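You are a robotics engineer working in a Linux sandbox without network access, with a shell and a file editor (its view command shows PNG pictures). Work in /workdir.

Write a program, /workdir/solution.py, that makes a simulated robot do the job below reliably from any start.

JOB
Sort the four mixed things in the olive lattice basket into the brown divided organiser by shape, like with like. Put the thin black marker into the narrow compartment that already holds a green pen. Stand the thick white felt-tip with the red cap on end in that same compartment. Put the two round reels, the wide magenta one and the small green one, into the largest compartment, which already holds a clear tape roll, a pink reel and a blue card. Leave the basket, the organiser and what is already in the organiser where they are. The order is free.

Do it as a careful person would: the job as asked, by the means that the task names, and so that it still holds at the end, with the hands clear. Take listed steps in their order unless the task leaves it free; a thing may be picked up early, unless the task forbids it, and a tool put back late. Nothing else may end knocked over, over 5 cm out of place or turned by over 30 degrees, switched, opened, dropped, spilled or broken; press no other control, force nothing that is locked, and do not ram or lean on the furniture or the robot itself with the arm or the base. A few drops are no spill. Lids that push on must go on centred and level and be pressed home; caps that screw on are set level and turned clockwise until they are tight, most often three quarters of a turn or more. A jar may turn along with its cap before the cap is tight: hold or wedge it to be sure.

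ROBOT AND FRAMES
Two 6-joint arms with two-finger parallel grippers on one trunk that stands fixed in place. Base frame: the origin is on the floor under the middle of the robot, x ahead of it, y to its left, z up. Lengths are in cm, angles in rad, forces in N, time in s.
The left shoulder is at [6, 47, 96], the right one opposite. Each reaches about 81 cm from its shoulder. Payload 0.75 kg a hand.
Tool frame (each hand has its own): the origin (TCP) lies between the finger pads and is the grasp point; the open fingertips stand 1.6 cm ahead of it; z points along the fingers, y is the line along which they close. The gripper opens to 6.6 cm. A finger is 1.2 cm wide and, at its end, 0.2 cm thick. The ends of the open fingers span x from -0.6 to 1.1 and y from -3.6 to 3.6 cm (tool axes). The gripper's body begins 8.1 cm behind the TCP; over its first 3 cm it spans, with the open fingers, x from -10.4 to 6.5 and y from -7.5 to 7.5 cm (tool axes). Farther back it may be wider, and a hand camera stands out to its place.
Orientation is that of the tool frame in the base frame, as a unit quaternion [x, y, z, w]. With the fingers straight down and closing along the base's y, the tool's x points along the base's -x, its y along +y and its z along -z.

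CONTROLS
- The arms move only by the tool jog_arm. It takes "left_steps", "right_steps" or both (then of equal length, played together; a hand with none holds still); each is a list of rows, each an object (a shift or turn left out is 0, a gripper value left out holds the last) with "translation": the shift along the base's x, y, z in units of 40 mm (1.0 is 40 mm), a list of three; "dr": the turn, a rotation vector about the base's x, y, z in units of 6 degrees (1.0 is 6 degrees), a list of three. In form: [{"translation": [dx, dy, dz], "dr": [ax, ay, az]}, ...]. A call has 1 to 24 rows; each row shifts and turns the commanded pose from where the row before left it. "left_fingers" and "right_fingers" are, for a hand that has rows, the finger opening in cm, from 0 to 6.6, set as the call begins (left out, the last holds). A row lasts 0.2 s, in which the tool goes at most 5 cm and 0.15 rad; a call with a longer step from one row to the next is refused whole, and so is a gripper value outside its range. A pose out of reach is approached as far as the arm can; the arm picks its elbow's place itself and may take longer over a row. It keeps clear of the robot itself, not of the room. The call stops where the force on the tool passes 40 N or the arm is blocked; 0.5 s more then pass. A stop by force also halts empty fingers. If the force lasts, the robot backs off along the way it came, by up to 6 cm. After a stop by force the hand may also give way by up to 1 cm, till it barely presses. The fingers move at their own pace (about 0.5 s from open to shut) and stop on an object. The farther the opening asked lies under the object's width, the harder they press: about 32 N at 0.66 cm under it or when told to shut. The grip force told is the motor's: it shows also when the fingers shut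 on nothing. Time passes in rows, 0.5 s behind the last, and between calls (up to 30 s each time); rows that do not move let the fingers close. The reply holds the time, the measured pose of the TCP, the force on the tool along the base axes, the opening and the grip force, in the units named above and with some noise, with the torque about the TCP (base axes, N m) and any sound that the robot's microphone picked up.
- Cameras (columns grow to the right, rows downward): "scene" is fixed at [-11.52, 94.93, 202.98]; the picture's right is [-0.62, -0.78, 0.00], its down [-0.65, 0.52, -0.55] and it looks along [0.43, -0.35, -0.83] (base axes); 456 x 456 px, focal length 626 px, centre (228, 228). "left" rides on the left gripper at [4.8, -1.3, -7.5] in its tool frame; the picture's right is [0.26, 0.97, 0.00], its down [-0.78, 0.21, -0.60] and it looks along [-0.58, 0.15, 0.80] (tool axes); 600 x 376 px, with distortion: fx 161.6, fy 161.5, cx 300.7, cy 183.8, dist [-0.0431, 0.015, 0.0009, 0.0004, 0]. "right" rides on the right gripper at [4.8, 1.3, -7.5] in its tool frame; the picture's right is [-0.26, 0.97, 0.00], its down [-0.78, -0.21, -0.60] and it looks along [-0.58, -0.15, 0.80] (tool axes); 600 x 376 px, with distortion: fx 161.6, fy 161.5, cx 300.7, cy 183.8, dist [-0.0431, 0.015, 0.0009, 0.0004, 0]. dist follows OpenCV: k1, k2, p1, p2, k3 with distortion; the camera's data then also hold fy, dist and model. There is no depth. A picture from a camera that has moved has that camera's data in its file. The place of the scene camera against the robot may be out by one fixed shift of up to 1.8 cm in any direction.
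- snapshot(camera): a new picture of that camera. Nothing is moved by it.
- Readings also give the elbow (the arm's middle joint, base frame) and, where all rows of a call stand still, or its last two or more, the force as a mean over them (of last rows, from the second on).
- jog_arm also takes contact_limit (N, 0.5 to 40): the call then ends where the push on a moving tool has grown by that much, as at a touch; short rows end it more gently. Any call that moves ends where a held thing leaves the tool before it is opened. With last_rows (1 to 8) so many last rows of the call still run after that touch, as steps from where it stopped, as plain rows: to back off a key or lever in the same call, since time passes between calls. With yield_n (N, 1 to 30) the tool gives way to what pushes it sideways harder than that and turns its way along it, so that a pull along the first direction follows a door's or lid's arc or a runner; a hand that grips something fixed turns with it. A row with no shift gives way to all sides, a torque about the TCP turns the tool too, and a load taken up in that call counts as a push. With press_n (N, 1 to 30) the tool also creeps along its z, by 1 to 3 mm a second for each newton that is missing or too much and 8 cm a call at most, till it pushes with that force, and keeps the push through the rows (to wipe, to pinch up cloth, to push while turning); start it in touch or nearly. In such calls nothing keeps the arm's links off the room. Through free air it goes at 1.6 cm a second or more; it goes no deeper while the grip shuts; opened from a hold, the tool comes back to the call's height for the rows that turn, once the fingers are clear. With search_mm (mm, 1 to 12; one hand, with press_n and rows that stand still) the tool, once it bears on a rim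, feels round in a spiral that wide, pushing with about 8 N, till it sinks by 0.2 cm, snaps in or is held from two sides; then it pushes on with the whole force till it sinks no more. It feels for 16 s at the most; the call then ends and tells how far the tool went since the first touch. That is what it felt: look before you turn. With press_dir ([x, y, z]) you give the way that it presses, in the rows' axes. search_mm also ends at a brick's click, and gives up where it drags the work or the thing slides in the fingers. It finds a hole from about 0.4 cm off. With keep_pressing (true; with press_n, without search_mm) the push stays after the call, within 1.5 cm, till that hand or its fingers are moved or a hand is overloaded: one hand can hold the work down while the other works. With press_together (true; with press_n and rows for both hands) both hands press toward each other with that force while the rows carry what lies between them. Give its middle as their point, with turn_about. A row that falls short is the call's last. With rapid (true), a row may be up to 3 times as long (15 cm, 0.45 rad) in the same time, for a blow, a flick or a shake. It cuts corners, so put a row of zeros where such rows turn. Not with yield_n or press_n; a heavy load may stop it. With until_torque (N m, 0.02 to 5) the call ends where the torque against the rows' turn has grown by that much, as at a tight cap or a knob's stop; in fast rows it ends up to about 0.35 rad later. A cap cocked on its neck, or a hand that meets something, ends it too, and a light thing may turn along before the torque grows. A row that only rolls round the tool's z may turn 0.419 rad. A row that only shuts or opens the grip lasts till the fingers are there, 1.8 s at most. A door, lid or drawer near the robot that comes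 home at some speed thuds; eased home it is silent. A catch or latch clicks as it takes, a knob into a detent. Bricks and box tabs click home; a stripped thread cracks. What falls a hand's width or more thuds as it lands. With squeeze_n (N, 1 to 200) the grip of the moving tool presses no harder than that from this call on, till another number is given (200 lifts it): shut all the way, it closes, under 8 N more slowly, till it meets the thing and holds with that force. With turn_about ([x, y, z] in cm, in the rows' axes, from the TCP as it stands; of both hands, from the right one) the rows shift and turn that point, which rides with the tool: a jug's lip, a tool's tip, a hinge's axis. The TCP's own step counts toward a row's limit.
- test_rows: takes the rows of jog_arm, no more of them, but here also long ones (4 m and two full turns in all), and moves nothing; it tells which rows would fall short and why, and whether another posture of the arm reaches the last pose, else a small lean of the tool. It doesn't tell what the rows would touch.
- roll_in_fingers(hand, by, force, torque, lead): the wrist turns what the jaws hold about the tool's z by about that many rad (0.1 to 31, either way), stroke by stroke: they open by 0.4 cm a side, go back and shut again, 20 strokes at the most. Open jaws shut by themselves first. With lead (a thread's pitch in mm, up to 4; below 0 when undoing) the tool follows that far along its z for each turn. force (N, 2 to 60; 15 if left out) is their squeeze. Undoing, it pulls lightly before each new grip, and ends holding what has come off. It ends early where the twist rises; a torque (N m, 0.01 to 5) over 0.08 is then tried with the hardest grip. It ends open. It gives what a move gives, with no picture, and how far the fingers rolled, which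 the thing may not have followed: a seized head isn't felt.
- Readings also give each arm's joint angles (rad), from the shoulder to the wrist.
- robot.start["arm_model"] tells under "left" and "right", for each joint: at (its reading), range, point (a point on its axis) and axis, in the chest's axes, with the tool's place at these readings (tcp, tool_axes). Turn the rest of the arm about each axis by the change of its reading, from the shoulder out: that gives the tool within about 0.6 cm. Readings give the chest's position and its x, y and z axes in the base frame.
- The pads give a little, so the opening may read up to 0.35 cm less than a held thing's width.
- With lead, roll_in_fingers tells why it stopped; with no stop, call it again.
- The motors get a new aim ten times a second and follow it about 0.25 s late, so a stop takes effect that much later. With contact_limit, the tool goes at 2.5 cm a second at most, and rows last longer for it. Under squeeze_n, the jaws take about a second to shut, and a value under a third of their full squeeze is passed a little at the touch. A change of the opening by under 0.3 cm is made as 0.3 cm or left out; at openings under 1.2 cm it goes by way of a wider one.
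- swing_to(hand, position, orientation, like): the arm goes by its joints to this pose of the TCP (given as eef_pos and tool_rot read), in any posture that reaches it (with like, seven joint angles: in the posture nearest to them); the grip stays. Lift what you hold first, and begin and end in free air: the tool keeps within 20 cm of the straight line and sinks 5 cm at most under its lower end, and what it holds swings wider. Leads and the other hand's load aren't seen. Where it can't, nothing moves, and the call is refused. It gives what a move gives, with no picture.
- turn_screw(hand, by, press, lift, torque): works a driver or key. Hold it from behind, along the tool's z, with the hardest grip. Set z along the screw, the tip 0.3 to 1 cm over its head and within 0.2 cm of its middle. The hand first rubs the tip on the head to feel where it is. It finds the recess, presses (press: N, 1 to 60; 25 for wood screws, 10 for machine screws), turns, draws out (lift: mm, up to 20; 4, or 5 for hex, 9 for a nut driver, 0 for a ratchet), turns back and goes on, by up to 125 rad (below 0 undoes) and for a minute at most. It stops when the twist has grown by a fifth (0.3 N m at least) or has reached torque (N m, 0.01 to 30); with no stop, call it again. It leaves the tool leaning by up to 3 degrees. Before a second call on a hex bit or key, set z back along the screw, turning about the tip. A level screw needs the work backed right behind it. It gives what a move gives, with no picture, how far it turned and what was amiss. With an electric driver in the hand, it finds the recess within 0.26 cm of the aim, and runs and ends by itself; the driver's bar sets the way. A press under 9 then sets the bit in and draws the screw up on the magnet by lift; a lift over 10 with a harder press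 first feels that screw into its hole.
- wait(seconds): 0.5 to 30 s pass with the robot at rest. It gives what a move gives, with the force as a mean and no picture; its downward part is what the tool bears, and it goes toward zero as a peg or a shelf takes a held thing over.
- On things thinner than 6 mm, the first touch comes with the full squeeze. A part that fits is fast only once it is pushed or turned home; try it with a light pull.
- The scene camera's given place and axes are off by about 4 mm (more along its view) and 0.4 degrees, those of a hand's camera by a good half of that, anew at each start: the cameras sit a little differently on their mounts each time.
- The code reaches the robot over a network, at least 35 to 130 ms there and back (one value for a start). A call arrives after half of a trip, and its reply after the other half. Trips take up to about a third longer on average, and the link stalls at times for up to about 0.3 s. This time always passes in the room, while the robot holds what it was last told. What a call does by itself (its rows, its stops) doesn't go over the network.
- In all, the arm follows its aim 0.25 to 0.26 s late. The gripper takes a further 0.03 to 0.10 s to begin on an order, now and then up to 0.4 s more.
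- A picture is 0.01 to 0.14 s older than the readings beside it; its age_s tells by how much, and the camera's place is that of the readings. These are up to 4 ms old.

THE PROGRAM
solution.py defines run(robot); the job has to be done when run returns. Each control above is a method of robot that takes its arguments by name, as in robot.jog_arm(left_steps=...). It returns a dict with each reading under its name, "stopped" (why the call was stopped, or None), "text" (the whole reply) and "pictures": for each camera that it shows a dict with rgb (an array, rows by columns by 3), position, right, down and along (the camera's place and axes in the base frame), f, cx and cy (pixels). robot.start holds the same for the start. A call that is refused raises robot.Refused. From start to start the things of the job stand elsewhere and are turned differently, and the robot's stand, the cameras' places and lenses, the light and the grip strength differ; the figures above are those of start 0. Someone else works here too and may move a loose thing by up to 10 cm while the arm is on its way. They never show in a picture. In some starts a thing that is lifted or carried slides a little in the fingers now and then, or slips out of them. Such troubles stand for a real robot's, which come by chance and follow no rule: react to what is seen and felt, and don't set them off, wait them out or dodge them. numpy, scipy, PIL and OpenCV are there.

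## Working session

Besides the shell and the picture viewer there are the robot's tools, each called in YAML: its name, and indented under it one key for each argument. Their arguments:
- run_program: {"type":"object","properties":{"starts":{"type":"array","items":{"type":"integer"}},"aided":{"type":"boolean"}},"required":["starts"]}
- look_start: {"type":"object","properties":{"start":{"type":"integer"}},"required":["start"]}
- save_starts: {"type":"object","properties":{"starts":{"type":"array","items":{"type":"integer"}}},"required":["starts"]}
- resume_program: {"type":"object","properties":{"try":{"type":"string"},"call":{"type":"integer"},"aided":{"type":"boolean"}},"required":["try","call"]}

Start 0 reads:
clock: 0.0
left_eef_pos: [31.63, 49.29, 109.47]
left_tool_rot: [0.0, 1.0, -0.001, -0.004]
left_ft_force: [-0.6, -0.5, 0.8]
left_ft_torque: [0.03, -0.04, -0.02]
left_gripper_width: 6.59
left_finger_force: 0.0
left_joint angles: [-0.089, -0.326, 0.0, 1.792, 0.0, 1.682, -0.089]
left_elbow: [2.01, 46.6, 126.3]
right_eef_pos: [39.6, -47.03, 103.66]
right_tool_rot: [0.002, 1.0, 0.0, -0.004]
right_ft_force: [0.1, -0.4, -0.4]
right_ft_torque: [0.01, 0.03, 0.0]
right_gripper_width: 6.59
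right_finger_force: 0.0
right_joint angles: [0.0, -0.068, 0.0, 1.728, 0.0, 1.491, 0.003]
right_elbow: [9.9, -47.0, 126.31]
chest position: [-0.02, -0.0, 96.01]
chest axes: [[1.0, 0.0, 0.0], [0.0, 1.0, 0.0], [0.0, 0.0, 1.0]]
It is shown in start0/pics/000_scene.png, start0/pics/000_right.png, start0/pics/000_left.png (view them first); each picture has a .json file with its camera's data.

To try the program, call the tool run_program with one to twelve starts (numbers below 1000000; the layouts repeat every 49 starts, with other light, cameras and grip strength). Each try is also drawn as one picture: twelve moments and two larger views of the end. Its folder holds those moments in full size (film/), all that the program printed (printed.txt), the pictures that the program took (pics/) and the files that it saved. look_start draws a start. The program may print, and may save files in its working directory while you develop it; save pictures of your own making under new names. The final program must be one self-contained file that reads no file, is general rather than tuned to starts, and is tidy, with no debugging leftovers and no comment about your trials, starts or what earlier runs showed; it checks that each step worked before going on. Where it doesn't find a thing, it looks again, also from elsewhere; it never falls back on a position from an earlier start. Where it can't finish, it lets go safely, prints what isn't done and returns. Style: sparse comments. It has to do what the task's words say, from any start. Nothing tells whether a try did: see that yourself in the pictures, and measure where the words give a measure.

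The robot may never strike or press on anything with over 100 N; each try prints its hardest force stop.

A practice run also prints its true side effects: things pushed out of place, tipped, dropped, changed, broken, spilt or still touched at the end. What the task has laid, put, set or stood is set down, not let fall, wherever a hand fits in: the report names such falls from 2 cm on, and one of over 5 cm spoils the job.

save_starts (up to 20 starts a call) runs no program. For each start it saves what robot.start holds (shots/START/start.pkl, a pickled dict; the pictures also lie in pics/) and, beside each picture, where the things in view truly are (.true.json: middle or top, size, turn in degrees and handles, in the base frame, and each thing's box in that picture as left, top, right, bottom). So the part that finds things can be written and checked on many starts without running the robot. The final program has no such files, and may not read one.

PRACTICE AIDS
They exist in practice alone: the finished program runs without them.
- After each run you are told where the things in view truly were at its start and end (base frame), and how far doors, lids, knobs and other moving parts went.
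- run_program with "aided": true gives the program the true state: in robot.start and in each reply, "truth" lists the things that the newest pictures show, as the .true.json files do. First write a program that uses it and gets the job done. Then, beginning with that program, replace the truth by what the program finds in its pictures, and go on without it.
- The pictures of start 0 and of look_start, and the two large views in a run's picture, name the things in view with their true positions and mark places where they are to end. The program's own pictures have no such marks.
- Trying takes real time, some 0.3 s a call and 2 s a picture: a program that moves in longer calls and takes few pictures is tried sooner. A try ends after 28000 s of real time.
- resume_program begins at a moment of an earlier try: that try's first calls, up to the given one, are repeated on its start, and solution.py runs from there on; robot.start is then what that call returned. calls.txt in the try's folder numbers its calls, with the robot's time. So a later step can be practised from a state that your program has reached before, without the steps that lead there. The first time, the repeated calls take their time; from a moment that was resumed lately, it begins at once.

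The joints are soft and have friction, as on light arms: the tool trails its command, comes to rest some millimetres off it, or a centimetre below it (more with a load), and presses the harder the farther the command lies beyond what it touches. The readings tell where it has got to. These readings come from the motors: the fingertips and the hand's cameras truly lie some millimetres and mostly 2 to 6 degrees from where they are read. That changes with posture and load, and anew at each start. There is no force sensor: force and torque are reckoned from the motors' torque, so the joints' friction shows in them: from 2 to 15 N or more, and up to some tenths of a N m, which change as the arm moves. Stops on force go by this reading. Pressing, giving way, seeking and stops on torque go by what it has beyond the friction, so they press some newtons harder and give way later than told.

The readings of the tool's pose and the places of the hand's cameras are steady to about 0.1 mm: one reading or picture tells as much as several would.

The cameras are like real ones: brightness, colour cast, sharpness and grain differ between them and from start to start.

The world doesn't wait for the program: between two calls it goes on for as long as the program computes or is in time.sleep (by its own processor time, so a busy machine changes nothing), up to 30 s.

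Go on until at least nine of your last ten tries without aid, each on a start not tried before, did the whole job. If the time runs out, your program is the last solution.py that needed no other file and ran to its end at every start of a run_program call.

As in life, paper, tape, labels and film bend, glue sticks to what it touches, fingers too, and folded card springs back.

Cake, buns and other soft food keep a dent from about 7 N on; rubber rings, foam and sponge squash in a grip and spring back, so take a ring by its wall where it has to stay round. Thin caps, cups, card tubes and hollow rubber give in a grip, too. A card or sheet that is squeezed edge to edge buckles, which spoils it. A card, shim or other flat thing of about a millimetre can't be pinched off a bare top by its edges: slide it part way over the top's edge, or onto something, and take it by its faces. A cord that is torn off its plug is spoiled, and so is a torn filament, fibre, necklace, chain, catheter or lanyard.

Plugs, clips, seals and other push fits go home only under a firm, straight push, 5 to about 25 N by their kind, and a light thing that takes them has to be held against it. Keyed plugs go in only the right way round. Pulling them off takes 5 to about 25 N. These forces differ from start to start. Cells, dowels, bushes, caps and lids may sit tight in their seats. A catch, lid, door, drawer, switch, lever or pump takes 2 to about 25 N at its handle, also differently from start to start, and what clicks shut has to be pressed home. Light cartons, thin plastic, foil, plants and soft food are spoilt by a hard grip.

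```bash
cd /workdir; ls -laR . | head -50; cat start0/pics/*.json; nproc; free -g; python3 -c "import cv2, numpy, scipy; print(cv2.__version__, numpy.__version__, scipy.__version__)"; pip list 2>/dev/null | head -80
```

```text
.:
total 16
drwxr-xr-x  4 agent agent 4096 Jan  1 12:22 .
drwxr-xr-x 22 root  root  4096 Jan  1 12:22 ..
drwxr-xr-x  2 agent agent 4096 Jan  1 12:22 pics
drwxr-xr-x  3 agent agent 4096 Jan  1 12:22 start0

./pics:
total 8
drwxr-xr-x 2 agent agent 4096 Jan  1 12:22 .
drwxr-xr-x 4 agent agent 4096 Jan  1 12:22 ..

./start0:
total 12
drwxr-xr-x 3 agent agent 4096 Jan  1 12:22 .
drwxr-xr-x 4 agent agent 4096 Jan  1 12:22 ..
drwxr-xr-x 2 agent agent 4096 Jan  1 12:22 pics

./start0/pics:
total 952
drwxr-xr-x 2 agent agent   4096 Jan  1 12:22 .
drwxr-xr-x 3 agent agent   4096 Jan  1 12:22 ..
-rw-r--r-- 1 agent agent    273 Jan  1  1970 000_left.json
-rw-r--r-- 1 agent agent 299837 Jan  1  1970 000_left.png
-rw-r--r-- 1 agent agent    275 Jan  1  1970 000_right.json
-rw-r--r-- 1 agent agent 261074 Jan  1  1970 000_right.png
-rw-r--r-- 1 agent agent    198 Jan  1  1970 000_scene.json
-rw-r--r-- 1 agent agent 385815 Jan  1  1970 000_scene.png
{"position": [26.81, 47.97, 116.97], "right": [-0.2547, 0.967, -0.0004], "down": [0.7787, 0.2053, 0.5929], "along": [0.5735, 0.1507, -0.8053], "f": 161.6, "cx": 300.7, "cy": 183.8, "fy": 161.5, "dist": [-0.0431, 0.015, 0.0009, 0.0004, 0], "model": "radial", "age_s": 0.027}{"position": [34.96, -45.79, 111.17], "right": [0.2609, 0.9654, -0.0023], "down": [0.7788, -0.209, 0.5915], "along": [0.5706, -0.1561, -0.8063], "f": 161.6, "cx": 300.7, "cy": 183.8, "fy": 161.5, "dist": [-0.0431, 0.015, 0.0009, 0.0004, 0], "model": "radial", "age_s": 0.045}{"position": [-11.52, 94.93, 202.98], "right": [-0.6243, -0.7811, 0.0], "down":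 [-0.6501, 0.5196, -0.5544], "along": [0.4331, -0.3461, -0.8322], "f": 626.4, "cx": 228.0, "cy": 228.0, "age_s": 0.057}2
               total        used        free      shared  buff/cache   available
Mem:               3           0           3           0           0           3
Swap:              0           0           0
4.12.0 2.3.5 1.16.1
```

View /workdir/start0/pics/000_scene.png

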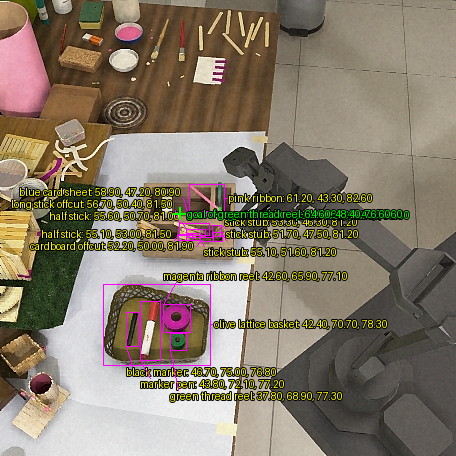

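View /workdir/start0/pics/000_right.png

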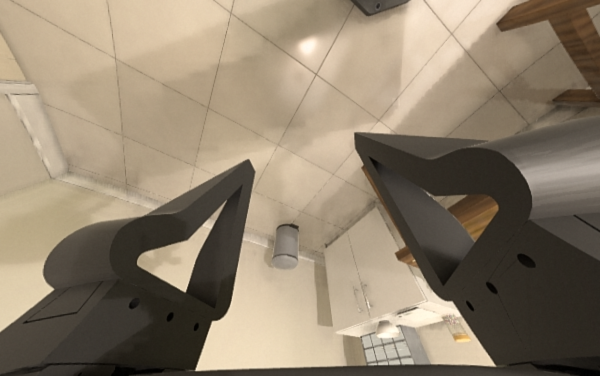

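View /workdir/start0/pics/000_left.png

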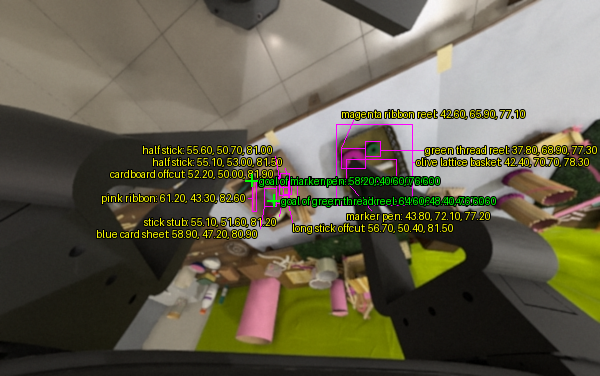

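save_starts:
  starts: [0,1,2,3,4,5,6,7,8,9,10,11,12,13,14,15,16,17,18,19]

```text
shots/0: start.pkl, pics/000_scene.true.json, pics/000_right.true.json, pics/000_left.true.json
shots/1: start.pkl, pics/000_scene.true.json, pics/000_right.true.json, pics/000_left.true.json
shots/2: start.pkl, pics/000_scene.true.json, pics/000_right.true.json, pics/000_left.true.json
shots/3: start.pkl, pics/000_scene.true.json, pics/000_right.true.json, pics/000_left.true.json
shots/4: start.pkl, pics/000_scene.true.json, pics/000_right.true.json, pics/000_left.true.json
shots/5: start.pkl, pics/000_scene.true.json, pics/000_right.true.json, pics/000_left.true.json
shots/6: start.pkl, pics/000_scene.true.json, pics/000_right.true.json, pics/000_left.true.json
shots/7: start.pkl, pics/000_scene.true.json, pics/000_right.true.json, pics/000_left.true.json
shots/8: start.pkl, pics/000_scene.true.json, pics/000_right.true.json, pics/000_left.true.json
shots/9: start.pkl, pics/000_scene.true.json, pics/000_right.true.json, pics/000_left.true.json
shots/10: start.pkl, pics/000_scene.true.json, pics/000_right.true.json, pics/000_left.true.json
shots/11: start.pkl, pics/000_scene.true.json, pics/000_right.true.json, pics/000_left.true.json
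shots/12: start.pkl, pics/000_scene.true.json, pics/000_right.true.json, pics/000_left.true.json
shots/13: start.pkl, pics/000_scene.true.json, pics/000_right.true.json, pics/000_left.true.json
shots/14: start.pkl, pics/000_scene.true.json, pics/000_right.true.json, pics/000_left.true.json
shots/15: start.pkl, pics/000_scene.true.json, pics/000_right.true.json, pics/000_left.true.json
shots/16: start.pkl, pics/000_scene.true.json, pics/000_right.true.json, pics/000_left.true.json
shots/17: start.pkl, pics/000_scene.true.json, pics/000_right.true.json, pics/000_left.true.json
shots/18: start.pkl, pics/000_scene.true.json, pics/000_right.true.json, pics/000_left.true.json
shots/19: start.pkl, pics/000_scene.true.json, pics/000_right.true.json, pics/000_left.true.json
```

```bash
cd /workdir; ls shots/0 shots/0/pics; cat shots/0/pics/000_scene.true.json; echo; python3 -c "
import pickle
d=pickle.load(open('shots/0/start.pkl','rb'))
for k,v in d.items():
    if k=='pictures':
        for c,p in v.items(): print(c,{a:(b if a!='rgb' else b.shape) for a,b in p.items()})
    else: print(k,repr(v))
"
```

```text
shots/0:
pics
start.pkl

shots/0/pics:
000_left.json
000_left.png
000_left.true.json
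000_right.json
000_right.png
000_right.true.json
000_scene.json
000_scene.png
000_scene.true.json
{"time_s": 0.0, "things": [{"name": "black marker", "centre": [46.7, 75.0, 76.8], "size": [7.8, 1.1, 1.0], "yaw": -45.0, "tilt": 0, "foot_top_z": [76.3, 77.3], "box": [126, 312, 138, 346]}, {"name": "organiser pen slot", "top": [58.2, 40.6, 76.6], "size": [3.6, 8.4], "yaw": 53.0}, {"name": "marker pen", "centre": [43.8, 72.1, 77.2], "size": [13.5, 2.0, 1.8], "yaw": -45.0, "tilt": 0, "foot_top_z": [76.3, 78.1], "box": [140, 301, 160, 360]}, {"name": "magenta ribbon reel", "centre": [42.6, 65.9, 77.1], "size": [6.0, 6.0, 1.6], "yaw": -45.0, "tilt": 0, "foot_top_z": [76.3, 77.9], "box": [163, 304, 190, 332]}, {"name": "organiser big compartment", "top": [64.6, 48.4, 76.6], "size": [14.0, 8.4], "yaw": 53.0}, {"name": "green thread reel", "centre": [37.8, 68.9, 77.3], "size": [3.2, 3.2, 2.0], "yaw": -45.0, "tilt": 0, "foot_top_z": [76.3, 78.3], "box": [170, 333, 186, 350]}, {"name": "cardboard offcut", "centre": [52.2, 50.0, 81.9], "size": [4.8, 2.9, 0.2], "yaw": 139.0, "tilt": 72, "foot_top_z": [79.6, 84.2], "box": [200, 237, 213, 241]}, {"name": "stick stub", "centre": [51.7, 47.5, 81.2], "size": [3.8, 0.9, 0.2], "yaw": -131.0, "tilt": 57, "foot_top_z": [79.6, 82.9], "box": [213, 232, 222, 241]}, {"name": "stick stub", "centre": [53.3, 46.3, 81.2], "size": [3.7, 0.9, 0.2], "yaw": -127.0, "tilt": 57, "foot_top_z": [79.6, 82.8], "box": [212, 225, 221, 236]}, {"name": "half stick", "centre": [55.1, 53.0, 81.5], "size": [5.7, 0.9, 0.2], "yaw": 49.0, "tilt": 39, "foot_top_z": [79.6, 83.4], "box": [178, 234, 192, 240]}, {"name": "stick stub", "centre": [55.1, 51.6, 81.2], "size": [4.1, 0.9, 0.2], "yaw": 49.0, "tilt": 38, "foot_top_z": [79.9, 82.5], "box": [186, 233, 200, 240]}, {"name":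 "half stick", "centre": [55.6, 50.7, 81.0], "size": [4.9, 0.9, 0.2], "yaw": 49.0, "tilt": 33, "foot_top_z": [79.6, 82.4], "box": [186, 229, 205, 237]}, {"name": "long stick offcut", "centre": [56.7, 50.4, 81.5], "size": [7.6, 0.9, 0.2], "yaw": 49.0, "tilt": 29, "foot_top_z": [79.6, 83.5], "box": [179, 223, 209, 235]}, {"name": "blue card sheet", "centre": [58.9, 47.2, 80.9], "corners": [[61.6, 48.2, 76.6], [59.6, 50.0, 85.2], [56.5, 46.1, 85.3], [58.3, 44.4, 76.6]], "top_z": 85.3, "own_corners": [[58.3, 44.4, 76.6], [61.6, 48.2, 76.6], [59.6, 50.0, 85.2], [56.5, 46.1, 85.3]], "lies_open": 0.43, "box": [187, 211, 209, 217]}, {"name": "pink ribbon", "centre": [61.2, 43.3, 82.6], "corners": [[67.0, 44.2, 82.6], [55.3, 43.0, 82.6], [55.4, 42.4, 82.6], [67.1, 43.6, 82.6]], "top_z": 82.6, "own_corners": [[55.3, 43.0, 82.6], [55.4, 42.4, 82.6], [67.1, 43.6, 82.6], [67.0, 44.2, 82.6]], "lies_open": 1.0, "box": [189, 184, 224, 214]}, {"name": "olive lattice basket", "centre": [42.4, 70.7, 78.3], "size": [18.1, 22.0, 4.6], "yaw": -45.0, "tilt": 0, "foot_top_z": [76.0, 80.6], "box": [103, 284, 210, 365]}]}
stopped None
text 'clock: 0.0\nleft_eef_pos: [31.63, 49.29, 109.47]\nleft_tool_rot: [0.0, 1.0, -0.001, -0.004]\nleft_ft_force: [-0.6, -0.5, 0.8]\nleft_ft_torque: [0.03, -0.04, -0.02]\nleft_gripper_width: 6.59\nleft_finger_force: 0.0\nleft_joint angles: [-0.089, -0.326, 0.0, 1.792, 0.0, 1.682, -0.089]\nleft_elbow: [2.01, 46.6, 126.3]\nright_eef_pos: [39.6, -47.03, 103.66]\nright_tool_rot: [0.002, 1.0, 0.0, -0.004]\nright_ft_force: [0.1, -0.4, -0.4]\nright_ft_torque: [0.01, 0.03, 0.0]\nright_gripper_width: 6.59\nright_finger_force: 0.0\nright_joint angles: [0.0, -0.068, 0.0, 1.728, 0.0, 1.491, 0.003]\nright_elbow: [9.9, -47.0, 126.31]\nchest position: [-0.02, -0.0, 96.01]\nchest axes: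 [[1.0, 0.0, 0.0], [0.0, 1.0, 0.0], [0.0, 0.0, 1.0]]'
clock 0.0
left_eef_pos [31.63, 49.29, 109.47]
left_tool_rot [0.0, 1.0, -0.001, -0.004]
left_ft_force [-0.6, -0.5, 0.8]
left_ft_torque [0.03, -0.04, -0.02]
left_gripper_width 6.59
left_finger_force 0.0
left_joint angles [-0.089, -0.326, 0.0, 1.792, 0.0, 1.682, -0.089]
left_elbow [2.01, 46.6, 126.3]
right_eef_pos [39.6, -47.03, 103.66]
right_tool_rot [0.002, 1.0, 0.0, -0.004]
right_ft_force [0.1, -0.4, -0.4]
right_ft_torque [0.01, 0.03, 0.0]
right_gripper_width 6.59
right_finger_force 0.0
right_joint angles [0.0, -0.068, 0.0, 1.728, 0.0, 1.491, 0.003]
right_elbow [9.9, -47.0, 126.31]
chest position [-0.02, -0.0, 96.01]
chest axes [[1.0, 0.0, 0.0], [0.0, 1.0, 0.0], [0.0, 0.0, 1.0]]
scene {'position': array([-11.52,  94.93, 202.98]), 'right': array([-0.6243, -0.7811,  0.    ]), 'down': array([-0.6501,  0.5196, -0.5544]), 'along': array([ 0.4331, -0.3461, -0.8322]), 'f': 626.4, 'cx': 228.0, 'cy': 228.0, 'age_s': 0.057, 'rgb': (456, 456, 3)}
right {'position': array([ 34.96, -45.79, 111.17]), 'right': array([ 0.2609,  0.9654, -0.0023]), 'down': array([ 0.7788, -0.209 ,  0.5915]), 'along': array([ 0.5706, -0.1561, -0.8063]), 'f': 161.6, 'cx': 300.7, 'cy': 183.8, 'fy': 161.5, 'dist': array([-0.0431,  0.015 ,  0.0009,  0.0004,  0.    ]), 'model': 'radial', 'age_s': 0.045, 'rgb': (376, 600, 3)}
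left {'position': array([ 26.81,  47.97, 116.97]), 'right': array([-2.547e-01,  9.670e-01, -4.000e-04]), 'down': array([0.7787, 0.2053, 0.5929]), 'along': array([ 0.5735,  0.1507, -0.8053]), 'f': 161.6, 'cx': 300.7, 'cy': 183.8, 'fy': 161.5, 'dist': array([-0.0431,  0.015 ,  0.0009,  0.0004,  0.    ]), 'model': 'radial', 'age_s': 0.027, 'rgb': (376, 600, 3)}
arm_model {'left': {'at': [-0.08901, -0.32638, 0.0, 1.79315, 0.0007, 1.68215, -0.08971], 'range': [[-3.05433, 3.05433], [-1.81514, 1.22173], [0.0, 0.0], [0.03491, 3.10669], [-3.05433, 3.05433], [-1.8326, 2.19911], [-3.05433, 3.05433]], 'point': [[6.0, 47.0, -4.81], [6.0, 47.0, 0.0], [6.0, 47.0, 0.0], [2.04, 46.65, 30.33], [21.85, 48.42, 32.4], [31.76, 49.3, 33.44], [31.68, 49.29, 22.97]], 'axis': [[0.0, 0.0, -1.0], [-0.089, 0.996, 0.0], [0.0, 0.0, 0.0], [-0.089, 0.996, 0.0], [-0.9907, -0.0885, -0.1038], [-0.0889, 0.996, -0.0007], [0.0073, 0.0013, 1.0]], 'slides': [False, False, False, False, False, False, False], 'tcp': [31.62, 49.28, 13.47], 'tool_axes': [[-1.0, 0.0, 0.0065], [0.0, 1.0, -0.0013], [-0.0065, -0.0013, -1.0]]}, 'right': {'at': [-0.00052, -0.06737, 0.0, 1.72875, -0.00035, 1.48999, 0.00262], 'range': [[-3.05433, 3.05433], [-1.81514, 1.22173], [0.0, 0.0], [0.03491, 3.10669], [-3.05433, 3.05433], [-1.8326, 2.19911], [-3.05433, 3.05433]], 'point': [[6.0, -47.0, -4.8], [6.0, -47.0, 0.0], [6.0, -47.0, 0.0], [9.92, -47.0, 30.33], [29.84, -47.01, 28.53], [39.8, -47.02, 27.62], [39.7, -47.02, 17.15]], 'axis': [[0.0, 0.0, 1.0], [0.0005, 1.0, 0.0], [0.0, 0.0, 0.0], [0.0005, 1.0, 0.0], [0.9959, -0.0005, -0.0903], [0.0005, 1.0, -0.0003], [-0.0097, -0.0003, -1.0]], 'slides': [False, False, False, False, False, False, False], 'tcp': [39.61, -47.02, 7.65], 'tool_axes': [[-1.0, 0.004, 0.0089], [0.004, 1.0, -0.0003], [-0.0089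, -0.0003, -1.0]]}}
```

save_starts:
  starts: [20,21,22,23,24,25,26,27,28,29,30,31,32,33,34,35,36,37,38,39]

```text
shots/20: start.pkl, pics/000_scene.true.json, pics/000_right.true.json, pics/000_left.true.json
shots/21: start.pkl, pics/000_scene.true.json, pics/000_right.true.json, pics/000_left.true.json
shots/22: start.pkl, pics/000_scene.true.json, pics/000_right.true.json, pics/000_left.true.json
shots/23: start.pkl, pics/000_scene.true.json, pics/000_right.true.json, pics/000_left.true.json
shots/24: start.pkl, pics/000_scene.true.json, pics/000_right.true.json, pics/000_left.true.json
shots/25: start.pkl, pics/000_scene.true.json, pics/000_right.true.json, pics/000_left.true.json
shots/26: start.pkl, pics/000_scene.true.json, pics/000_right.true.json, pics/000_left.true.json
shots/27: start.pkl, pics/000_scene.true.json, pics/000_right.true.json, pics/000_left.true.json
shots/28: start.pkl, pics/000_scene.true.json, pics/000_right.true.json, pics/000_left.true.json
shots/29: start.pkl, pics/000_scene.true.json, pics/000_right.true.json, pics/000_left.true.json
shots/30: start.pkl, pics/000_scene.true.json, pics/000_right.true.json, pics/000_left.true.json
shots/31: start.pkl, pics/000_scene.true.json, pics/000_right.true.json, pics/000_left.true.json
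shots/32: start.pkl, pics/000_scene.true.json, pics/000_right.true.json, pics/000_left.true.json
shots/33: start.pkl, pics/000_scene.true.json, pics/000_right.true.json, pics/000_left.true.json
shots/34: start.pkl, pics/000_scene.true.json, pics/000_right.true.json, pics/000_left.true.json
shots/35: start.pkl, pics/000_scene.true.json, pics/000_right.true.json, pics/000_left.true.json
shots/36: start.pkl, pics/000_scene.true.json, pics/000_right.true.json, pics/000_left.true.json
shots/37: start.pkl, pics/000_scene.true.json, pics/000_right.true.json, pics/000_left.true.json
shots/38: start.pkl, pics/000_scene.true.json, pics/000_right.true.json, pics/000_left.true.json
shots/39: start.pkl, pics/000_scene.true.json, pics/000_right.true.json, pics/000_left.true.json
```

```bash
cd /workdir; cat > /tmp/m.py <<'E'
import pickle, json, numpy as np, cv2,sys
def mont(ss,cam,name,cols,sc=1):
    ims=[]
    for s in ss:
        d=pickle.load(open(f'shots/{s}/start.pkl','rb'))
        im=d['pictures'][cam]['rgb'][:,:,::-1].copy()
        im=cv2.resize(im,None,fx=sc,fy=sc,interpolation=cv2.INTER_CUBIC)
        cv2.putText(im,str(s),(5,20),0,0.7,(0,0,255),2)
        ims.append(im)
    rows=[np.hstack(ims[i:i+cols]) for i in range(0,len(ims),cols)]
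    cv2.imwrite(name,np.vstack(rows))
mont(range(12),'scene','/tmp/a.png',4)
mont([0],'scene','/tmp/b.png',1,3)
for s in range(20):
    t=json.load(open(f'shots/{s}/pics/000_scene.true.json'))['things']
    d=pickle.load(open(f'shots/{s}/start.pkl','rb'))
    print(s,d['left_eef_pos'],d['right_eef_pos'],d['pictures']['scene']['position'],d['chest position'])
    for x in t:
        if any(k in x['name'] for k in ['marker','reel','organiser','basket']):
            print('    ',x['name'],x.get('centre',x.get('top')),x.get('size'),x.get('yaw'),x.get('tilt'))
E
python3 /tmp/m.py
```

```text
0 [31.63, 49.29, 109.47] [39.6, -47.03, 103.66] [-11.52  94.93 202.98] [-0.02, -0.0, 96.01]
     black marker [46.7, 75.0, 76.8] [7.8, 1.1, 1.0] -45.0 0
     organiser pen slot [58.2, 40.6, 76.6] [3.6, 8.4] 53.0 None
     marker pen [43.8, 72.1, 77.2] [13.5, 2.0, 1.8] -45.0 0
     magenta ribbon reel [42.6, 65.9, 77.1] [6.0, 6.0, 1.6] -45.0 0
     organiser big compartment [64.6, 48.4, 76.6] [14.0, 8.4] 53.0 None
     green thread reel [37.8, 68.9, 77.3] [3.2, 3.2, 2.0] -45.0 0
     olive lattice basket [42.4, 70.7, 78.3] [18.1, 22.0, 4.6] -45.0 0
1 [39.6, 46.97, 103.62] [17.47, -81.2, 107.31] [ 44.91 -52.45 208.34] [0.01, 0.02, 96.0]
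     black marker [67.9, -60.8, 76.8] [7.8, 1.1, 1.0] -135.0 0
     organiser pen slot [28.1, -87.3, 76.6] [3.6, 8.4] 41.0 None
     marker pen [65.1, -58.0, 77.2] [13.5, 2.0, 1.8] -135.0 0
     magenta ribbon reel [58.9, -56.7, 77.1] [6.0, 6.0, 1.6] -135.0 0
     organiser big compartment [36.0, -80.9, 76.6] [14.0, 8.4] 41.0 None
     green thread reel [61.9, -52.0, 77.3] [3.2, 3.2, 2.0] -135.0 0
2 [26.64, 11.54, 109.24] [33.87, -10.22, 101.1] [ 20.91  67.44 133.7 ] [0.01, 0.01, 95.99]
     black marker [51.0, 15.0, 76.8] [7.8, 1.1, 1.0] -90.0 0
     marker pen [47.0, 15.0, 77.2] [13.5, 2.0, 1.8] -90.0 0
     magenta ribbon reel [41.7, 11.5, 77.1] [6.0, 6.0, 1.6] -90.0 0
     organiser big compartment [47.5, -7.0, 76.6] [14.0, 8.4] 107.0 None
     green thread reel [40.5, 17.0, 77.3] [3.2, 3.2, 2.0] -90.0 0
3 [27.89, 8.09, 107.75] [33.14, -12.59, 103.3] [ 75.65 -44.05 135.35] [0.01, 0.0, 96.0]
     black marker [46.0, 10.0, 76.8] [7.8, 1.1, 1.0] -90.0 0
     marker pen [42.0, 10.0, 77.2] [13.5, 2.0, 1.8] -90.0 0
     magenta ribbon reel [36.7, 6.5, 77.1] [6.0, 6.0, 1.6] -90.0 0
     organiser big compartment [29.7, -16.5, 76.6] [14.0, 8.4] 173.0 None
     green thread reel [35.5, 12.0, 77.3] [3.2, 3.2, 2.0] -90.0 0
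     pink ribbon reel [26.7, -15.9, 80.2] [6.0, 5.9, 1.1] -97.0 90
     brown desk organiser [31.3, -20.3, 79.3] [22.5, 19.0, 6.6] 173.0 0
4 [32.03, 46.24, 113.47] [28.97, 0.16, 101.02] [ 79.69  68.78 164.55] [-0.0, -0.0, 96.01]
     black marker [46.7, 75.0, 76.8] [7.8, 1.1, 1.0] -45.0 0
     marker pen [43.8, 72.1, 77.2] [13.5, 2.0, 1.8] -45.0 0
     magenta ribbon reel [42.6, 65.9, 77.1] [6.0, 6.0, 1.6] -45.0 0
     organiser big compartment [58.6, 37.5, 76.6] [14.0, 8.4] -28.0 None
     green thread reel [37.8, 68.9, 77.3] [3.2, 3.2, 2.0] -45.0 0
5 [29.57, 35.8, 109.45] [39.59, -46.98, 103.66] [106.32  71.51 160.79] [-0.02, -0.0, 95.99]
     black marker [46.7, 75.0, 76.8] [7.8, 1.1, 1.0] -45.0 0
     organiser pen slot [60.0, 41.9, 76.6] [3.6, 8.4] 139.0 None
     marker pen [43.8, 72.1, 77.2] [13.5, 2.0, 1.8] -45.0 0
     magenta ribbon reel [42.6, 65.9, 77.1] [6.0, 6.0, 1.6] -45.0 0
     organiser big compartment [52.7, 48.8, 76.6] [14.0, 8.4] 139.0 None
     green thread reel [37.8, 68.9, 77.3] [3.2, 3.2, 2.0] -45.0 0
6 [39.55, 46.97, 103.62] [33.45, -49.13, 112.28] [ 84.96 -99.86 215.74] [-0.01, 0.0, 95.99]
     black marker [67.9, -60.8, 76.8] [7.8, 1.1, 1.0] -135.0 0
     organiser pen slot [34.7, -86.0, 76.6] [3.6, 8.4] 71.0 None
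     marker pen [65.1, -58.0, 77.2] [13.5, 2.0, 1.8] -135.0 0
     magenta ribbon reel [58.9, -56.7, 77.1] [6.0, 6.0, 1.6] -135.0 0
     organiser big compartment [38.4, -76.6, 76.6] [14.0, 8.4] 71.0 None
     green thread reel [61.9, -52.0, 77.3] [3.2, 3.2, 2.0] -135.0 0
     pink ribbon reel [39.5, -73.8, 80.2] [6.0, 5.9, 1.1] 161.0 90
7 [39.62, 47.04, 105.13] [37.69, -41.67, 105.53] [  4.04 -85.1  182.97] [0.0, 0.01, 95.98]
     black marker [67.9, -53.7, 76.8] [7.8, 1.1, 1.0] -135.0 0
     organiser pen slot [35.1, -82.2, 76.6] [3.6, 8.4] 69.0 None
     marker pen [65.1, -50.9, 77.2] [13.5, 2.0, 1.8] -135.0 0
     magenta ribbon reel [58.9, -49.7, 77.1] [6.0, 6.0, 1.6] -135.0 0
     organiser big compartment [39.2, -73.0, 76.6] [14.0, 8.4] 69.0 None
     green thread reel [61.9, -44.9, 77.3] [3.2, 3.2, 2.0] -135.0 0
     pink ribbon reel [40.4, -70.3, 80.2] [6.0, 5.9, 1.1] 159.0 90
     olive lattice basket [63.7, -49.5, 78.3] [18.1, 22.0, 4.6] -135.0 0
8 [29.72, 19.35, 111.69] [27.78, -8.37, 107.23] [ 59.86  37.88 157.94] [0.0, 0.01, 95.99]
     black marker [46.0, 15.0, 76.8] [7.8, 1.1, 1.0] -90.0 0
     organiser pen slot [40.5, -5.0, 76.6] [3.6, 8.4] -70.0 None
     marker pen [42.0, 15.0, 77.2] [13.5, 2.0, 1.8] -90.0 0
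     magenta ribbon reel [36.7, 11.5, 77.1] [6.0, 6.0, 1.6] -90.0 0
     organiser big compartment [43.5, -14.7, 76.6] [14.0, 8.4] -70.0 None
     green thread reel [35.5, 17.0, 77.3] [3.2, 3.2, 2.0] -90.0 0
     pink ribbon reel [44.3, -17.6, 80.2] [6.0, 5.9, 1.1] 20.0 90
     brown desk organiser [46.2, -11.5, 79.3] [22.5, 19.0, 6.6] -70.0 0
9 [32.37, 36.04, 110.65] [28.95, 0.42, 101.01] [ -9.23  85.24 153.1 ] [0.01, -0.01, 96.0]
     black marker [46.7, 75.0, 76.8] [7.8, 1.1, 1.0] -45.0 0
     organiser pen slot [54.5, 50.9, 76.6] [3.6, 8.4] -49.0 None
     marker pen [43.8, 72.1, 77.2] [13.5, 2.0, 1.8] -45.0 0
     magenta ribbon reel [42.6, 65.9, 77.1] [6.0, 6.0, 1.6] -45.0 0
     organiser big compartment [60.9, 43.0, 76.6] [14.0, 8.4] -49.0 None
     green thread reel [37.8, 68.9, 77.3] [3.2, 3.2, 2.0] -45.0 0
     pink ribbon reel [62.7, 40.6, 80.2] [6.0, 5.9, 1.1] 41.0 90
10 [30.61, 47.54, 109.53] [28.95, 0.08, 101.0] [ 46.9  103.78 162.94] [-0.01, 0.01, 96.0]
     black marker [39.6, 82.0, 76.8] [7.8, 1.1, 1.0] -45.0 0
     organiser pen slot [55.8, 50.6, 76.6] [3.6, 8.4] 28.0 None
     marker pen [36.8, 79.2, 77.2] [13.5, 2.0, 1.8] -45.0 0
     magenta ribbon reel [35.5, 73.0, 77.1] [6.0, 6.0, 1.6] -45.0 0
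     organiser big compartment [65.0, 54.9, 76.6] [14.0, 8.4] 28.0 None
     green thread reel [30.8, 76.0, 77.3] [3.2, 3.2, 2.0] -45.0 0
11 [28.86, -2.8, 100.92] [17.48, -81.28, 110.76] [115.7  -61.25 183.02] [0.0, 0.0, 95.99]
     black marker [67.9, -53.7, 76.8] [7.8, 1.1, 1.0] -135.0 0
     organiser pen slot [35.6, -54.6, 76.6] [3.6, 8.4] -76.0 None
     marker pen [65.1, -50.9, 77.2] [13.5, 2.0, 1.8] -135.0 0
     magenta ribbon reel [58.9, -49.7, 77.1] [6.0, 6.0, 1.6] -135.0 0
     organiser big compartment [37.5, -64.5, 76.6] [14.0, 8.4] -76.0 None
     green thread reel [61.9, -44.9, 77.3] [3.2, 3.2, 2.0] -135.0 0
     brown desk organiser [40.6, -61.6, 79.3] [22.5, 19.0, 6.6] -76.0 0
12 [28.99, -0.93, 101.02] [39.01, -42.81, 108.58] [  43.11 -102.55  159.24] [0.01, -0.01, 96.01]
     black marker [67.9, -53.7, 76.8] [7.8, 1.1, 1.0] -135.0 0
     organiser pen slot [34.0, -78.2, 76.6] [3.6, 8.4] 46.0 None
     marker pen [65.1, -50.9, 77.2] [13.5, 2.0, 1.8] -135.0 0
     magenta ribbon reel [58.9, -49.7, 77.1] [6.0, 6.0, 1.6] -135.0 0
     organiser big compartment [41.4, -71.2, 76.6] [14.0, 8.4] 46.0 None
     green thread reel [61.9, -44.9, 77.3] [3.2, 3.2, 2.0] -135.0 0
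13 [39.62, 47.05, 105.96] [27.75, -37.6, 106.43] [ 95.88 -71.27 181.84] [0.0, -0.01, 95.99]
     black marker [67.9, -53.7, 76.8] [7.8, 1.1, 1.0] -135.0 0
     organiser pen slot [36.2, -72.2, 76.6] [3.6, 8.4] -45.0 None
     marker pen [65.1, -50.9, 77.2] [13.5, 2.0, 1.8] -135.0 0
     magenta ribbon reel [58.9, -49.7, 77.1] [6.0, 6.0, 1.6] -135.0 0
     organiser big compartment [43.1, -79.6, 76.6] [14.0, 8.4] -45.0 None
     green thread reel [61.9, -44.9, 77.3] [3.2, 3.2, 2.0] -135.0 0
14 [28.98, -0.64, 100.95] [31.14, -38.88, 108.85] [ 94.42 -30.19 157.76] [0.0, 0.0, 96.02]
     black marker [67.9, -53.7, 76.8] [7.8, 1.1, 1.0] -135.0 0
     organiser pen slot [46.1, -73.1, 76.6] [3.6, 8.4] 155.0 None
     marker pen [65.1, -50.9, 77.2] [13.5, 2.0, 1.8] -135.0 0
     magenta ribbon reel [58.9, -49.7, 77.1] [6.0, 6.0, 1.6] -135.0 0
     green thread reel [61.9, -44.9, 77.3] [3.2, 3.2, 2.0] -135.0 0
     pink ribbon reel [34.5, -67.1, 80.2] [6.0, 5.9, 1.1] -115.0 90
15 [28.85, -2.23, 100.9] [33.87, -42.91, 109.61] [ 96.29  -6.78 154.04] [0.0, -0.02, 96.0]
     black marker [67.9, -53.7, 76.8] [7.8, 1.1, 1.0] -135.0 0
     organiser pen slot [43.8, -84.2, 76.6] [3.6, 8.4] 108.0 None
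     marker pen [65.1, -50.9, 77.2] [13.5, 2.0, 1.8] -135.0 0
     magenta ribbon reel [58.9, -49.7, 77.1] [6.0, 6.0, 1.6] -135.0 0
     organiser big compartment [41.1, -74.5, 76.6] [14.0, 8.4] 108.0 None
     green thread reel [61.9, -44.9, 77.3] [3.2, 3.2, 2.0] -135.0 0
     pink ribbon reel [40.4, -71.6, 80.2] [6.0, 5.9, 1.1] -162.0 90
     olive lattice basket [63.7, -49.5, 78.3] [18.1, 22.0, 4.6] -135.0 0
16 [28.93, -2.03, 100.93] [31.67, -44.97, 108.46] [ 91.65 -51.94 166.4 ] [0.01, -0.01, 96.0]
     black marker [67.9, -53.7, 76.8] [7.8, 1.1, 1.0] -135.0 0
     marker pen [65.1, -50.9, 77.2] [13.5, 2.0, 1.8] -135.0 0
     magenta ribbon reel [58.9, -49.7, 77.1] [6.0, 6.0, 1.6] -135.0 0
     organiser big compartment [44.9, -67.9, 76.6] [14.0, 8.4] 108.0 None
     green thread reel [61.9, -44.9, 77.3] [3.2, 3.2, 2.0] -135.0 0
     brown desk organiser [42.0, -71.0, 79.3] [22.5, 19.0, 6.6] 108.0 0
17 [31.21, 36.31, 105.97] [28.98, 0.19, 100.99] [102.85  10.63 137.76] [0.01, -0.0, 96.0]
     black marker [39.6, 82.0, 76.8] [7.8, 1.1, 1.0] -45.0 0
     organiser pen slot [60.2, 54.9, 76.6] [3.6, 8.4] 156.0 None
     marker pen [36.7, 79.2, 77.2] [13.5, 2.0, 1.8] -45.0 0
     magenta ribbon reel [35.5, 73.0, 77.1] [6.0, 6.0, 1.6] -45.0 0
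     organiser big compartment [51.2, 59.3, 76.6] [14.0, 8.4] 156.0 None
     green thread reel [30.7, 76.0, 77.3] [3.2, 3.2, 2.0] -45.0 0
18 [39.6, 47.06, 105.6] [34.47, -48.02, 106.08] [ 64.68 -79.82 186.43] [-0.0, 0.01, 95.99]
     black marker [67.9, -53.7, 76.8] [7.8, 1.1, 1.0] -135.0 0
     organiser pen slot [38.1, -74.4, 76.6] [3.6, 8.4] 11.0 None
     marker pen [65.1, -50.9, 77.2] [13.5, 2.0, 1.8] -135.0 0
     magenta ribbon reel [58.9, -49.7, 77.1] [6.0, 6.0, 1.6] -135.0 0
     organiser big compartment [48.1, -73.0, 76.6] [14.0, 8.4] 11.0 None
     green thread reel [61.9, -44.9, 77.3] [3.2, 3.2, 2.0] -135.0 0
19 [37.6, 44.02, 107.67] [39.62, -47.04, 103.64] [ 10.56  92.31 165.6 ] [-0.01, 0.01, 96.01]
     black marker [46.7, 75.0, 76.8] [7.8, 1.1, 1.0] -45.0 0
     organiser pen slot [52.4, 54.1, 76.6] [3.6, 8.4] -49.0 None
     marker pen [43.8, 72.1, 77.2] [13.5, 2.0, 1.8] -45.0 0
     magenta ribbon reel [42.6, 65.9, 77.1] [6.0, 6.0, 1.6] -45.0 0
     organiser big compartment [58.6, 46.2, 76.6] [14.0, 8.4] -49.0 None
     green thread reel [37.8, 68.9, 77.3] [3.2, 3.2, 2.0] -45.0 0
     pink ribbon reel [60.5, 43.8, 80.2] [6.0, 5.9, 1.1] 41.0 90
     brown desk organiser [60.0, 50.2, 79.3] [22.5, 19.0, 6.6] -49.0 0
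```

View /tmp/a.png

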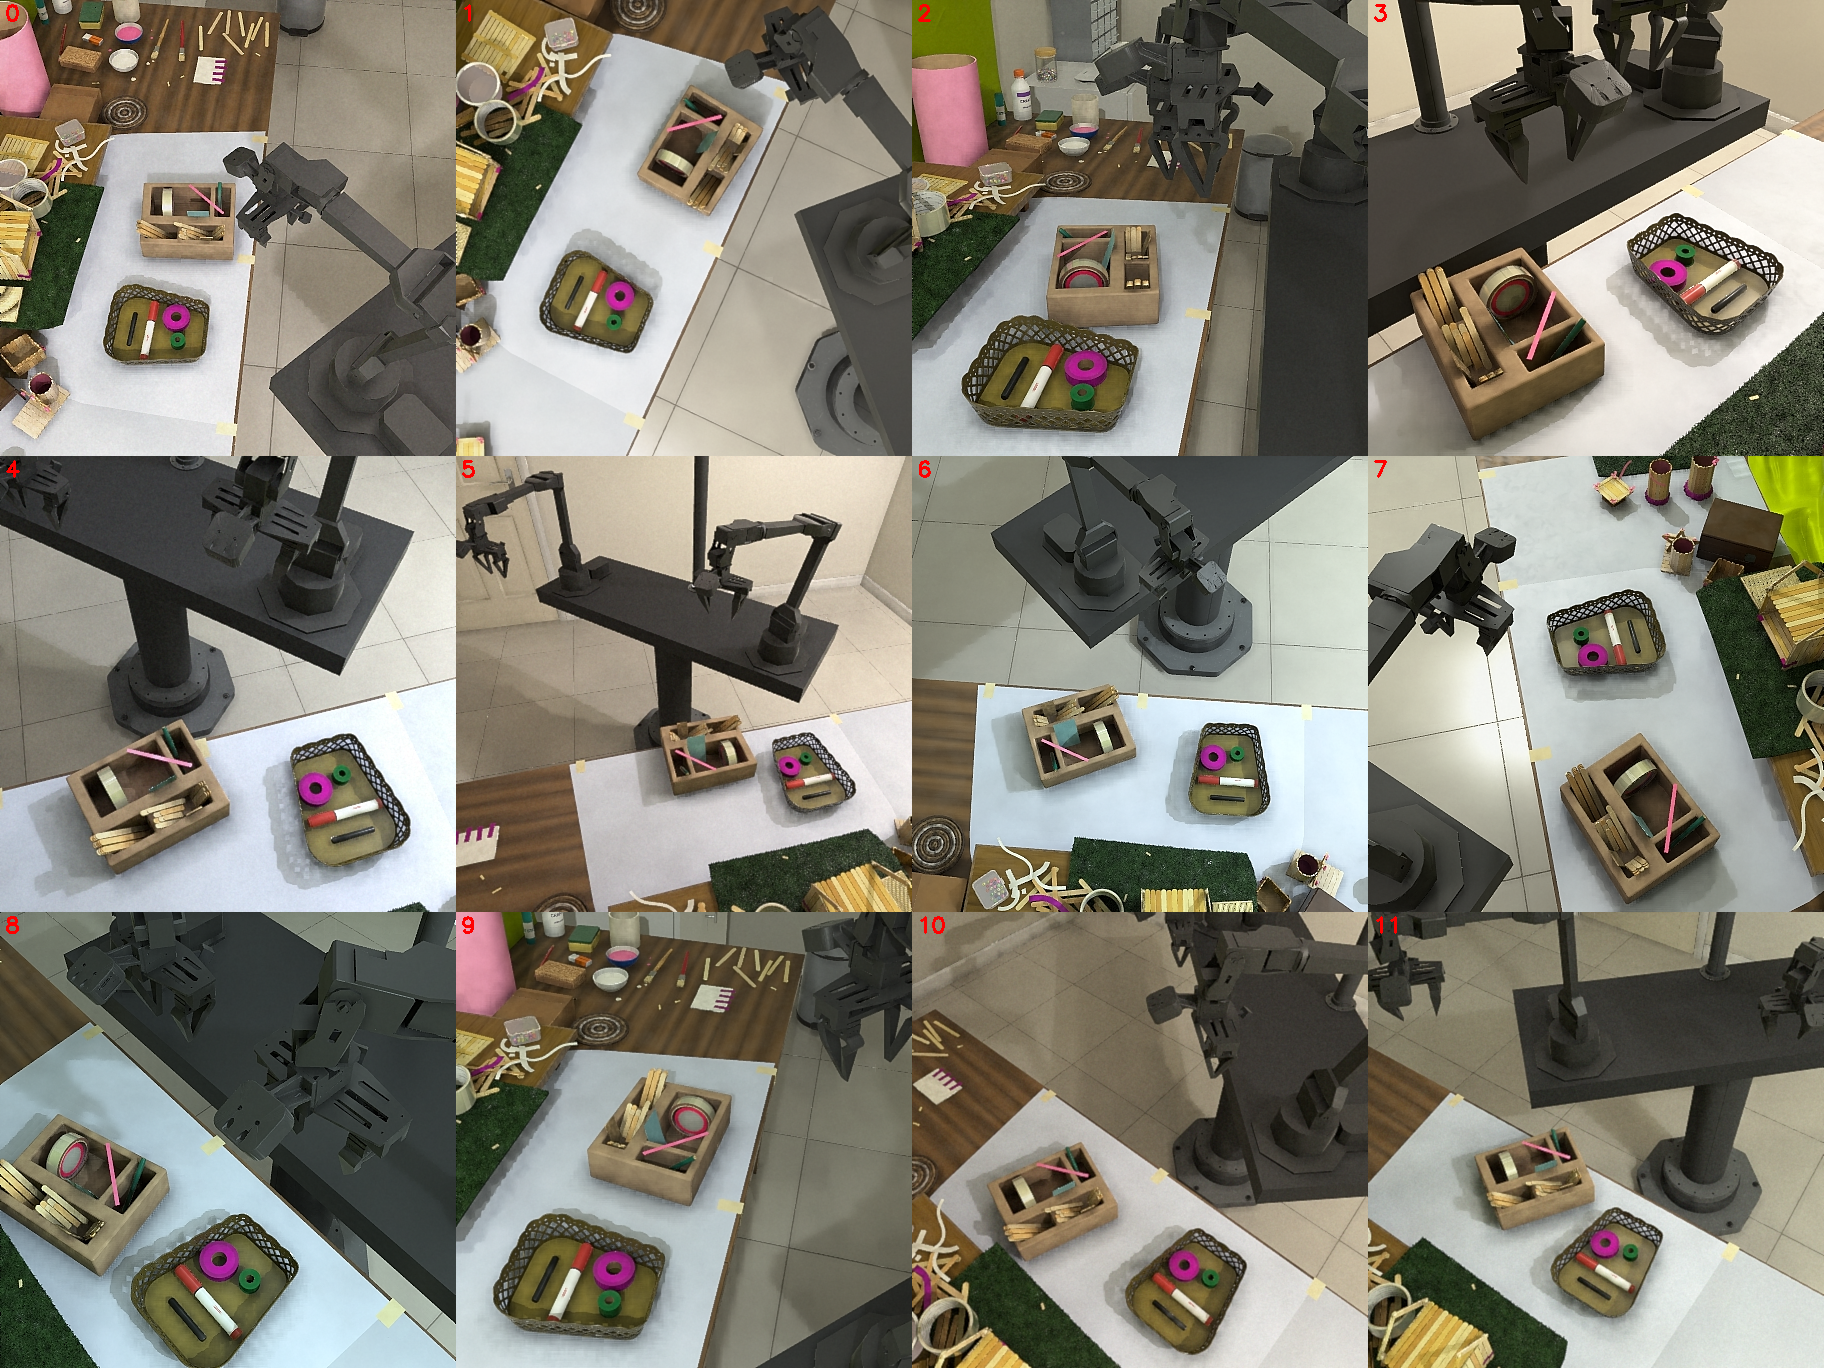

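View /tmp/b.png

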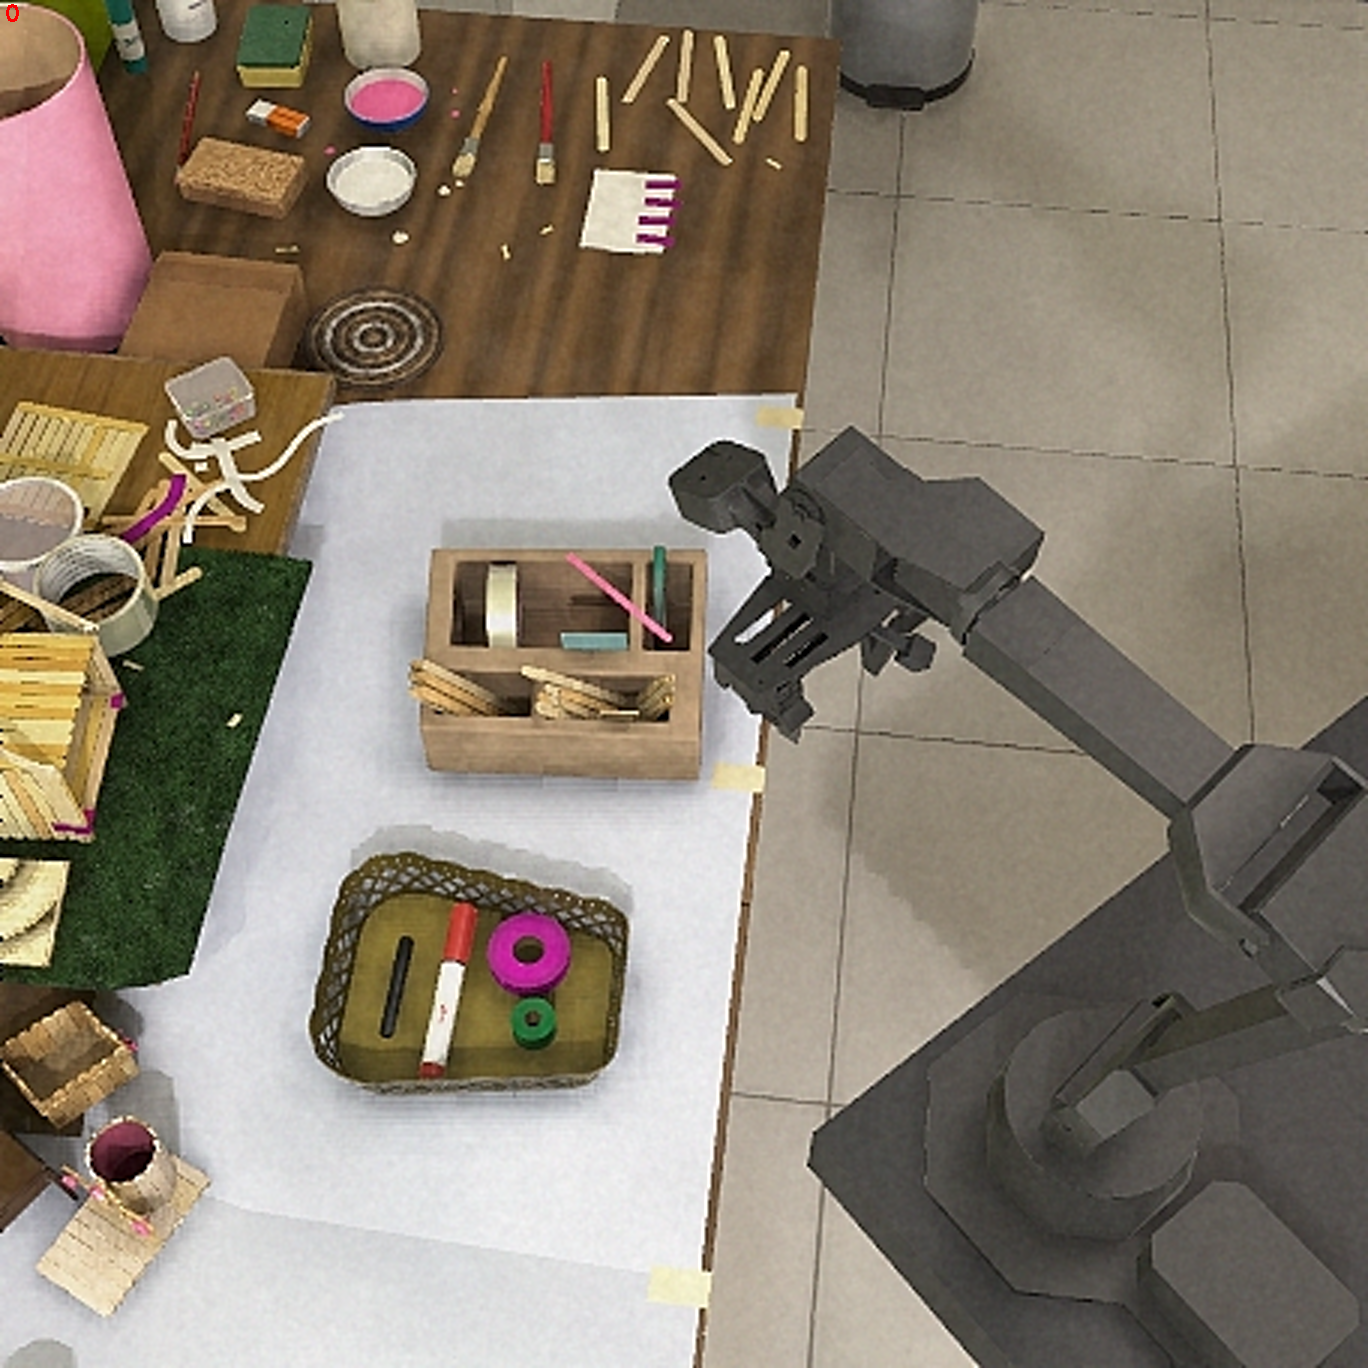

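save_starts:
  starts: [40,41,42,43,44,45,46,47,48]

```text
shots/40: start.pkl, pics/000_scene.true.json, pics/000_right.true.json, pics/000_left.true.json
shots/41: start.pkl, pics/000_scene.true.json, pics/000_right.true.json, pics/000_left.true.json
shots/42: start.pkl, pics/000_scene.true.json, pics/000_right.true.json, pics/000_left.true.json
shots/43: start.pkl, pics/000_scene.true.json, pics/000_right.true.json, pics/000_left.true.json
shots/44: start.pkl, pics/000_scene.true.json, pics/000_right.true.json, pics/000_left.true.json
shots/45: start.pkl, pics/000_scene.true.json, pics/000_right.true.json, pics/000_left.true.json
shots/46: start.pkl, pics/000_scene.true.json, pics/000_right.true.json, pics/000_left.true.json
shots/47: start.pkl, pics/000_scene.true.json, pics/000_right.true.json, pics/000_left.true.json
shots/48: start.pkl, pics/000_scene.true.json, pics/000_right.true.json, pics/000_left.true.json
```

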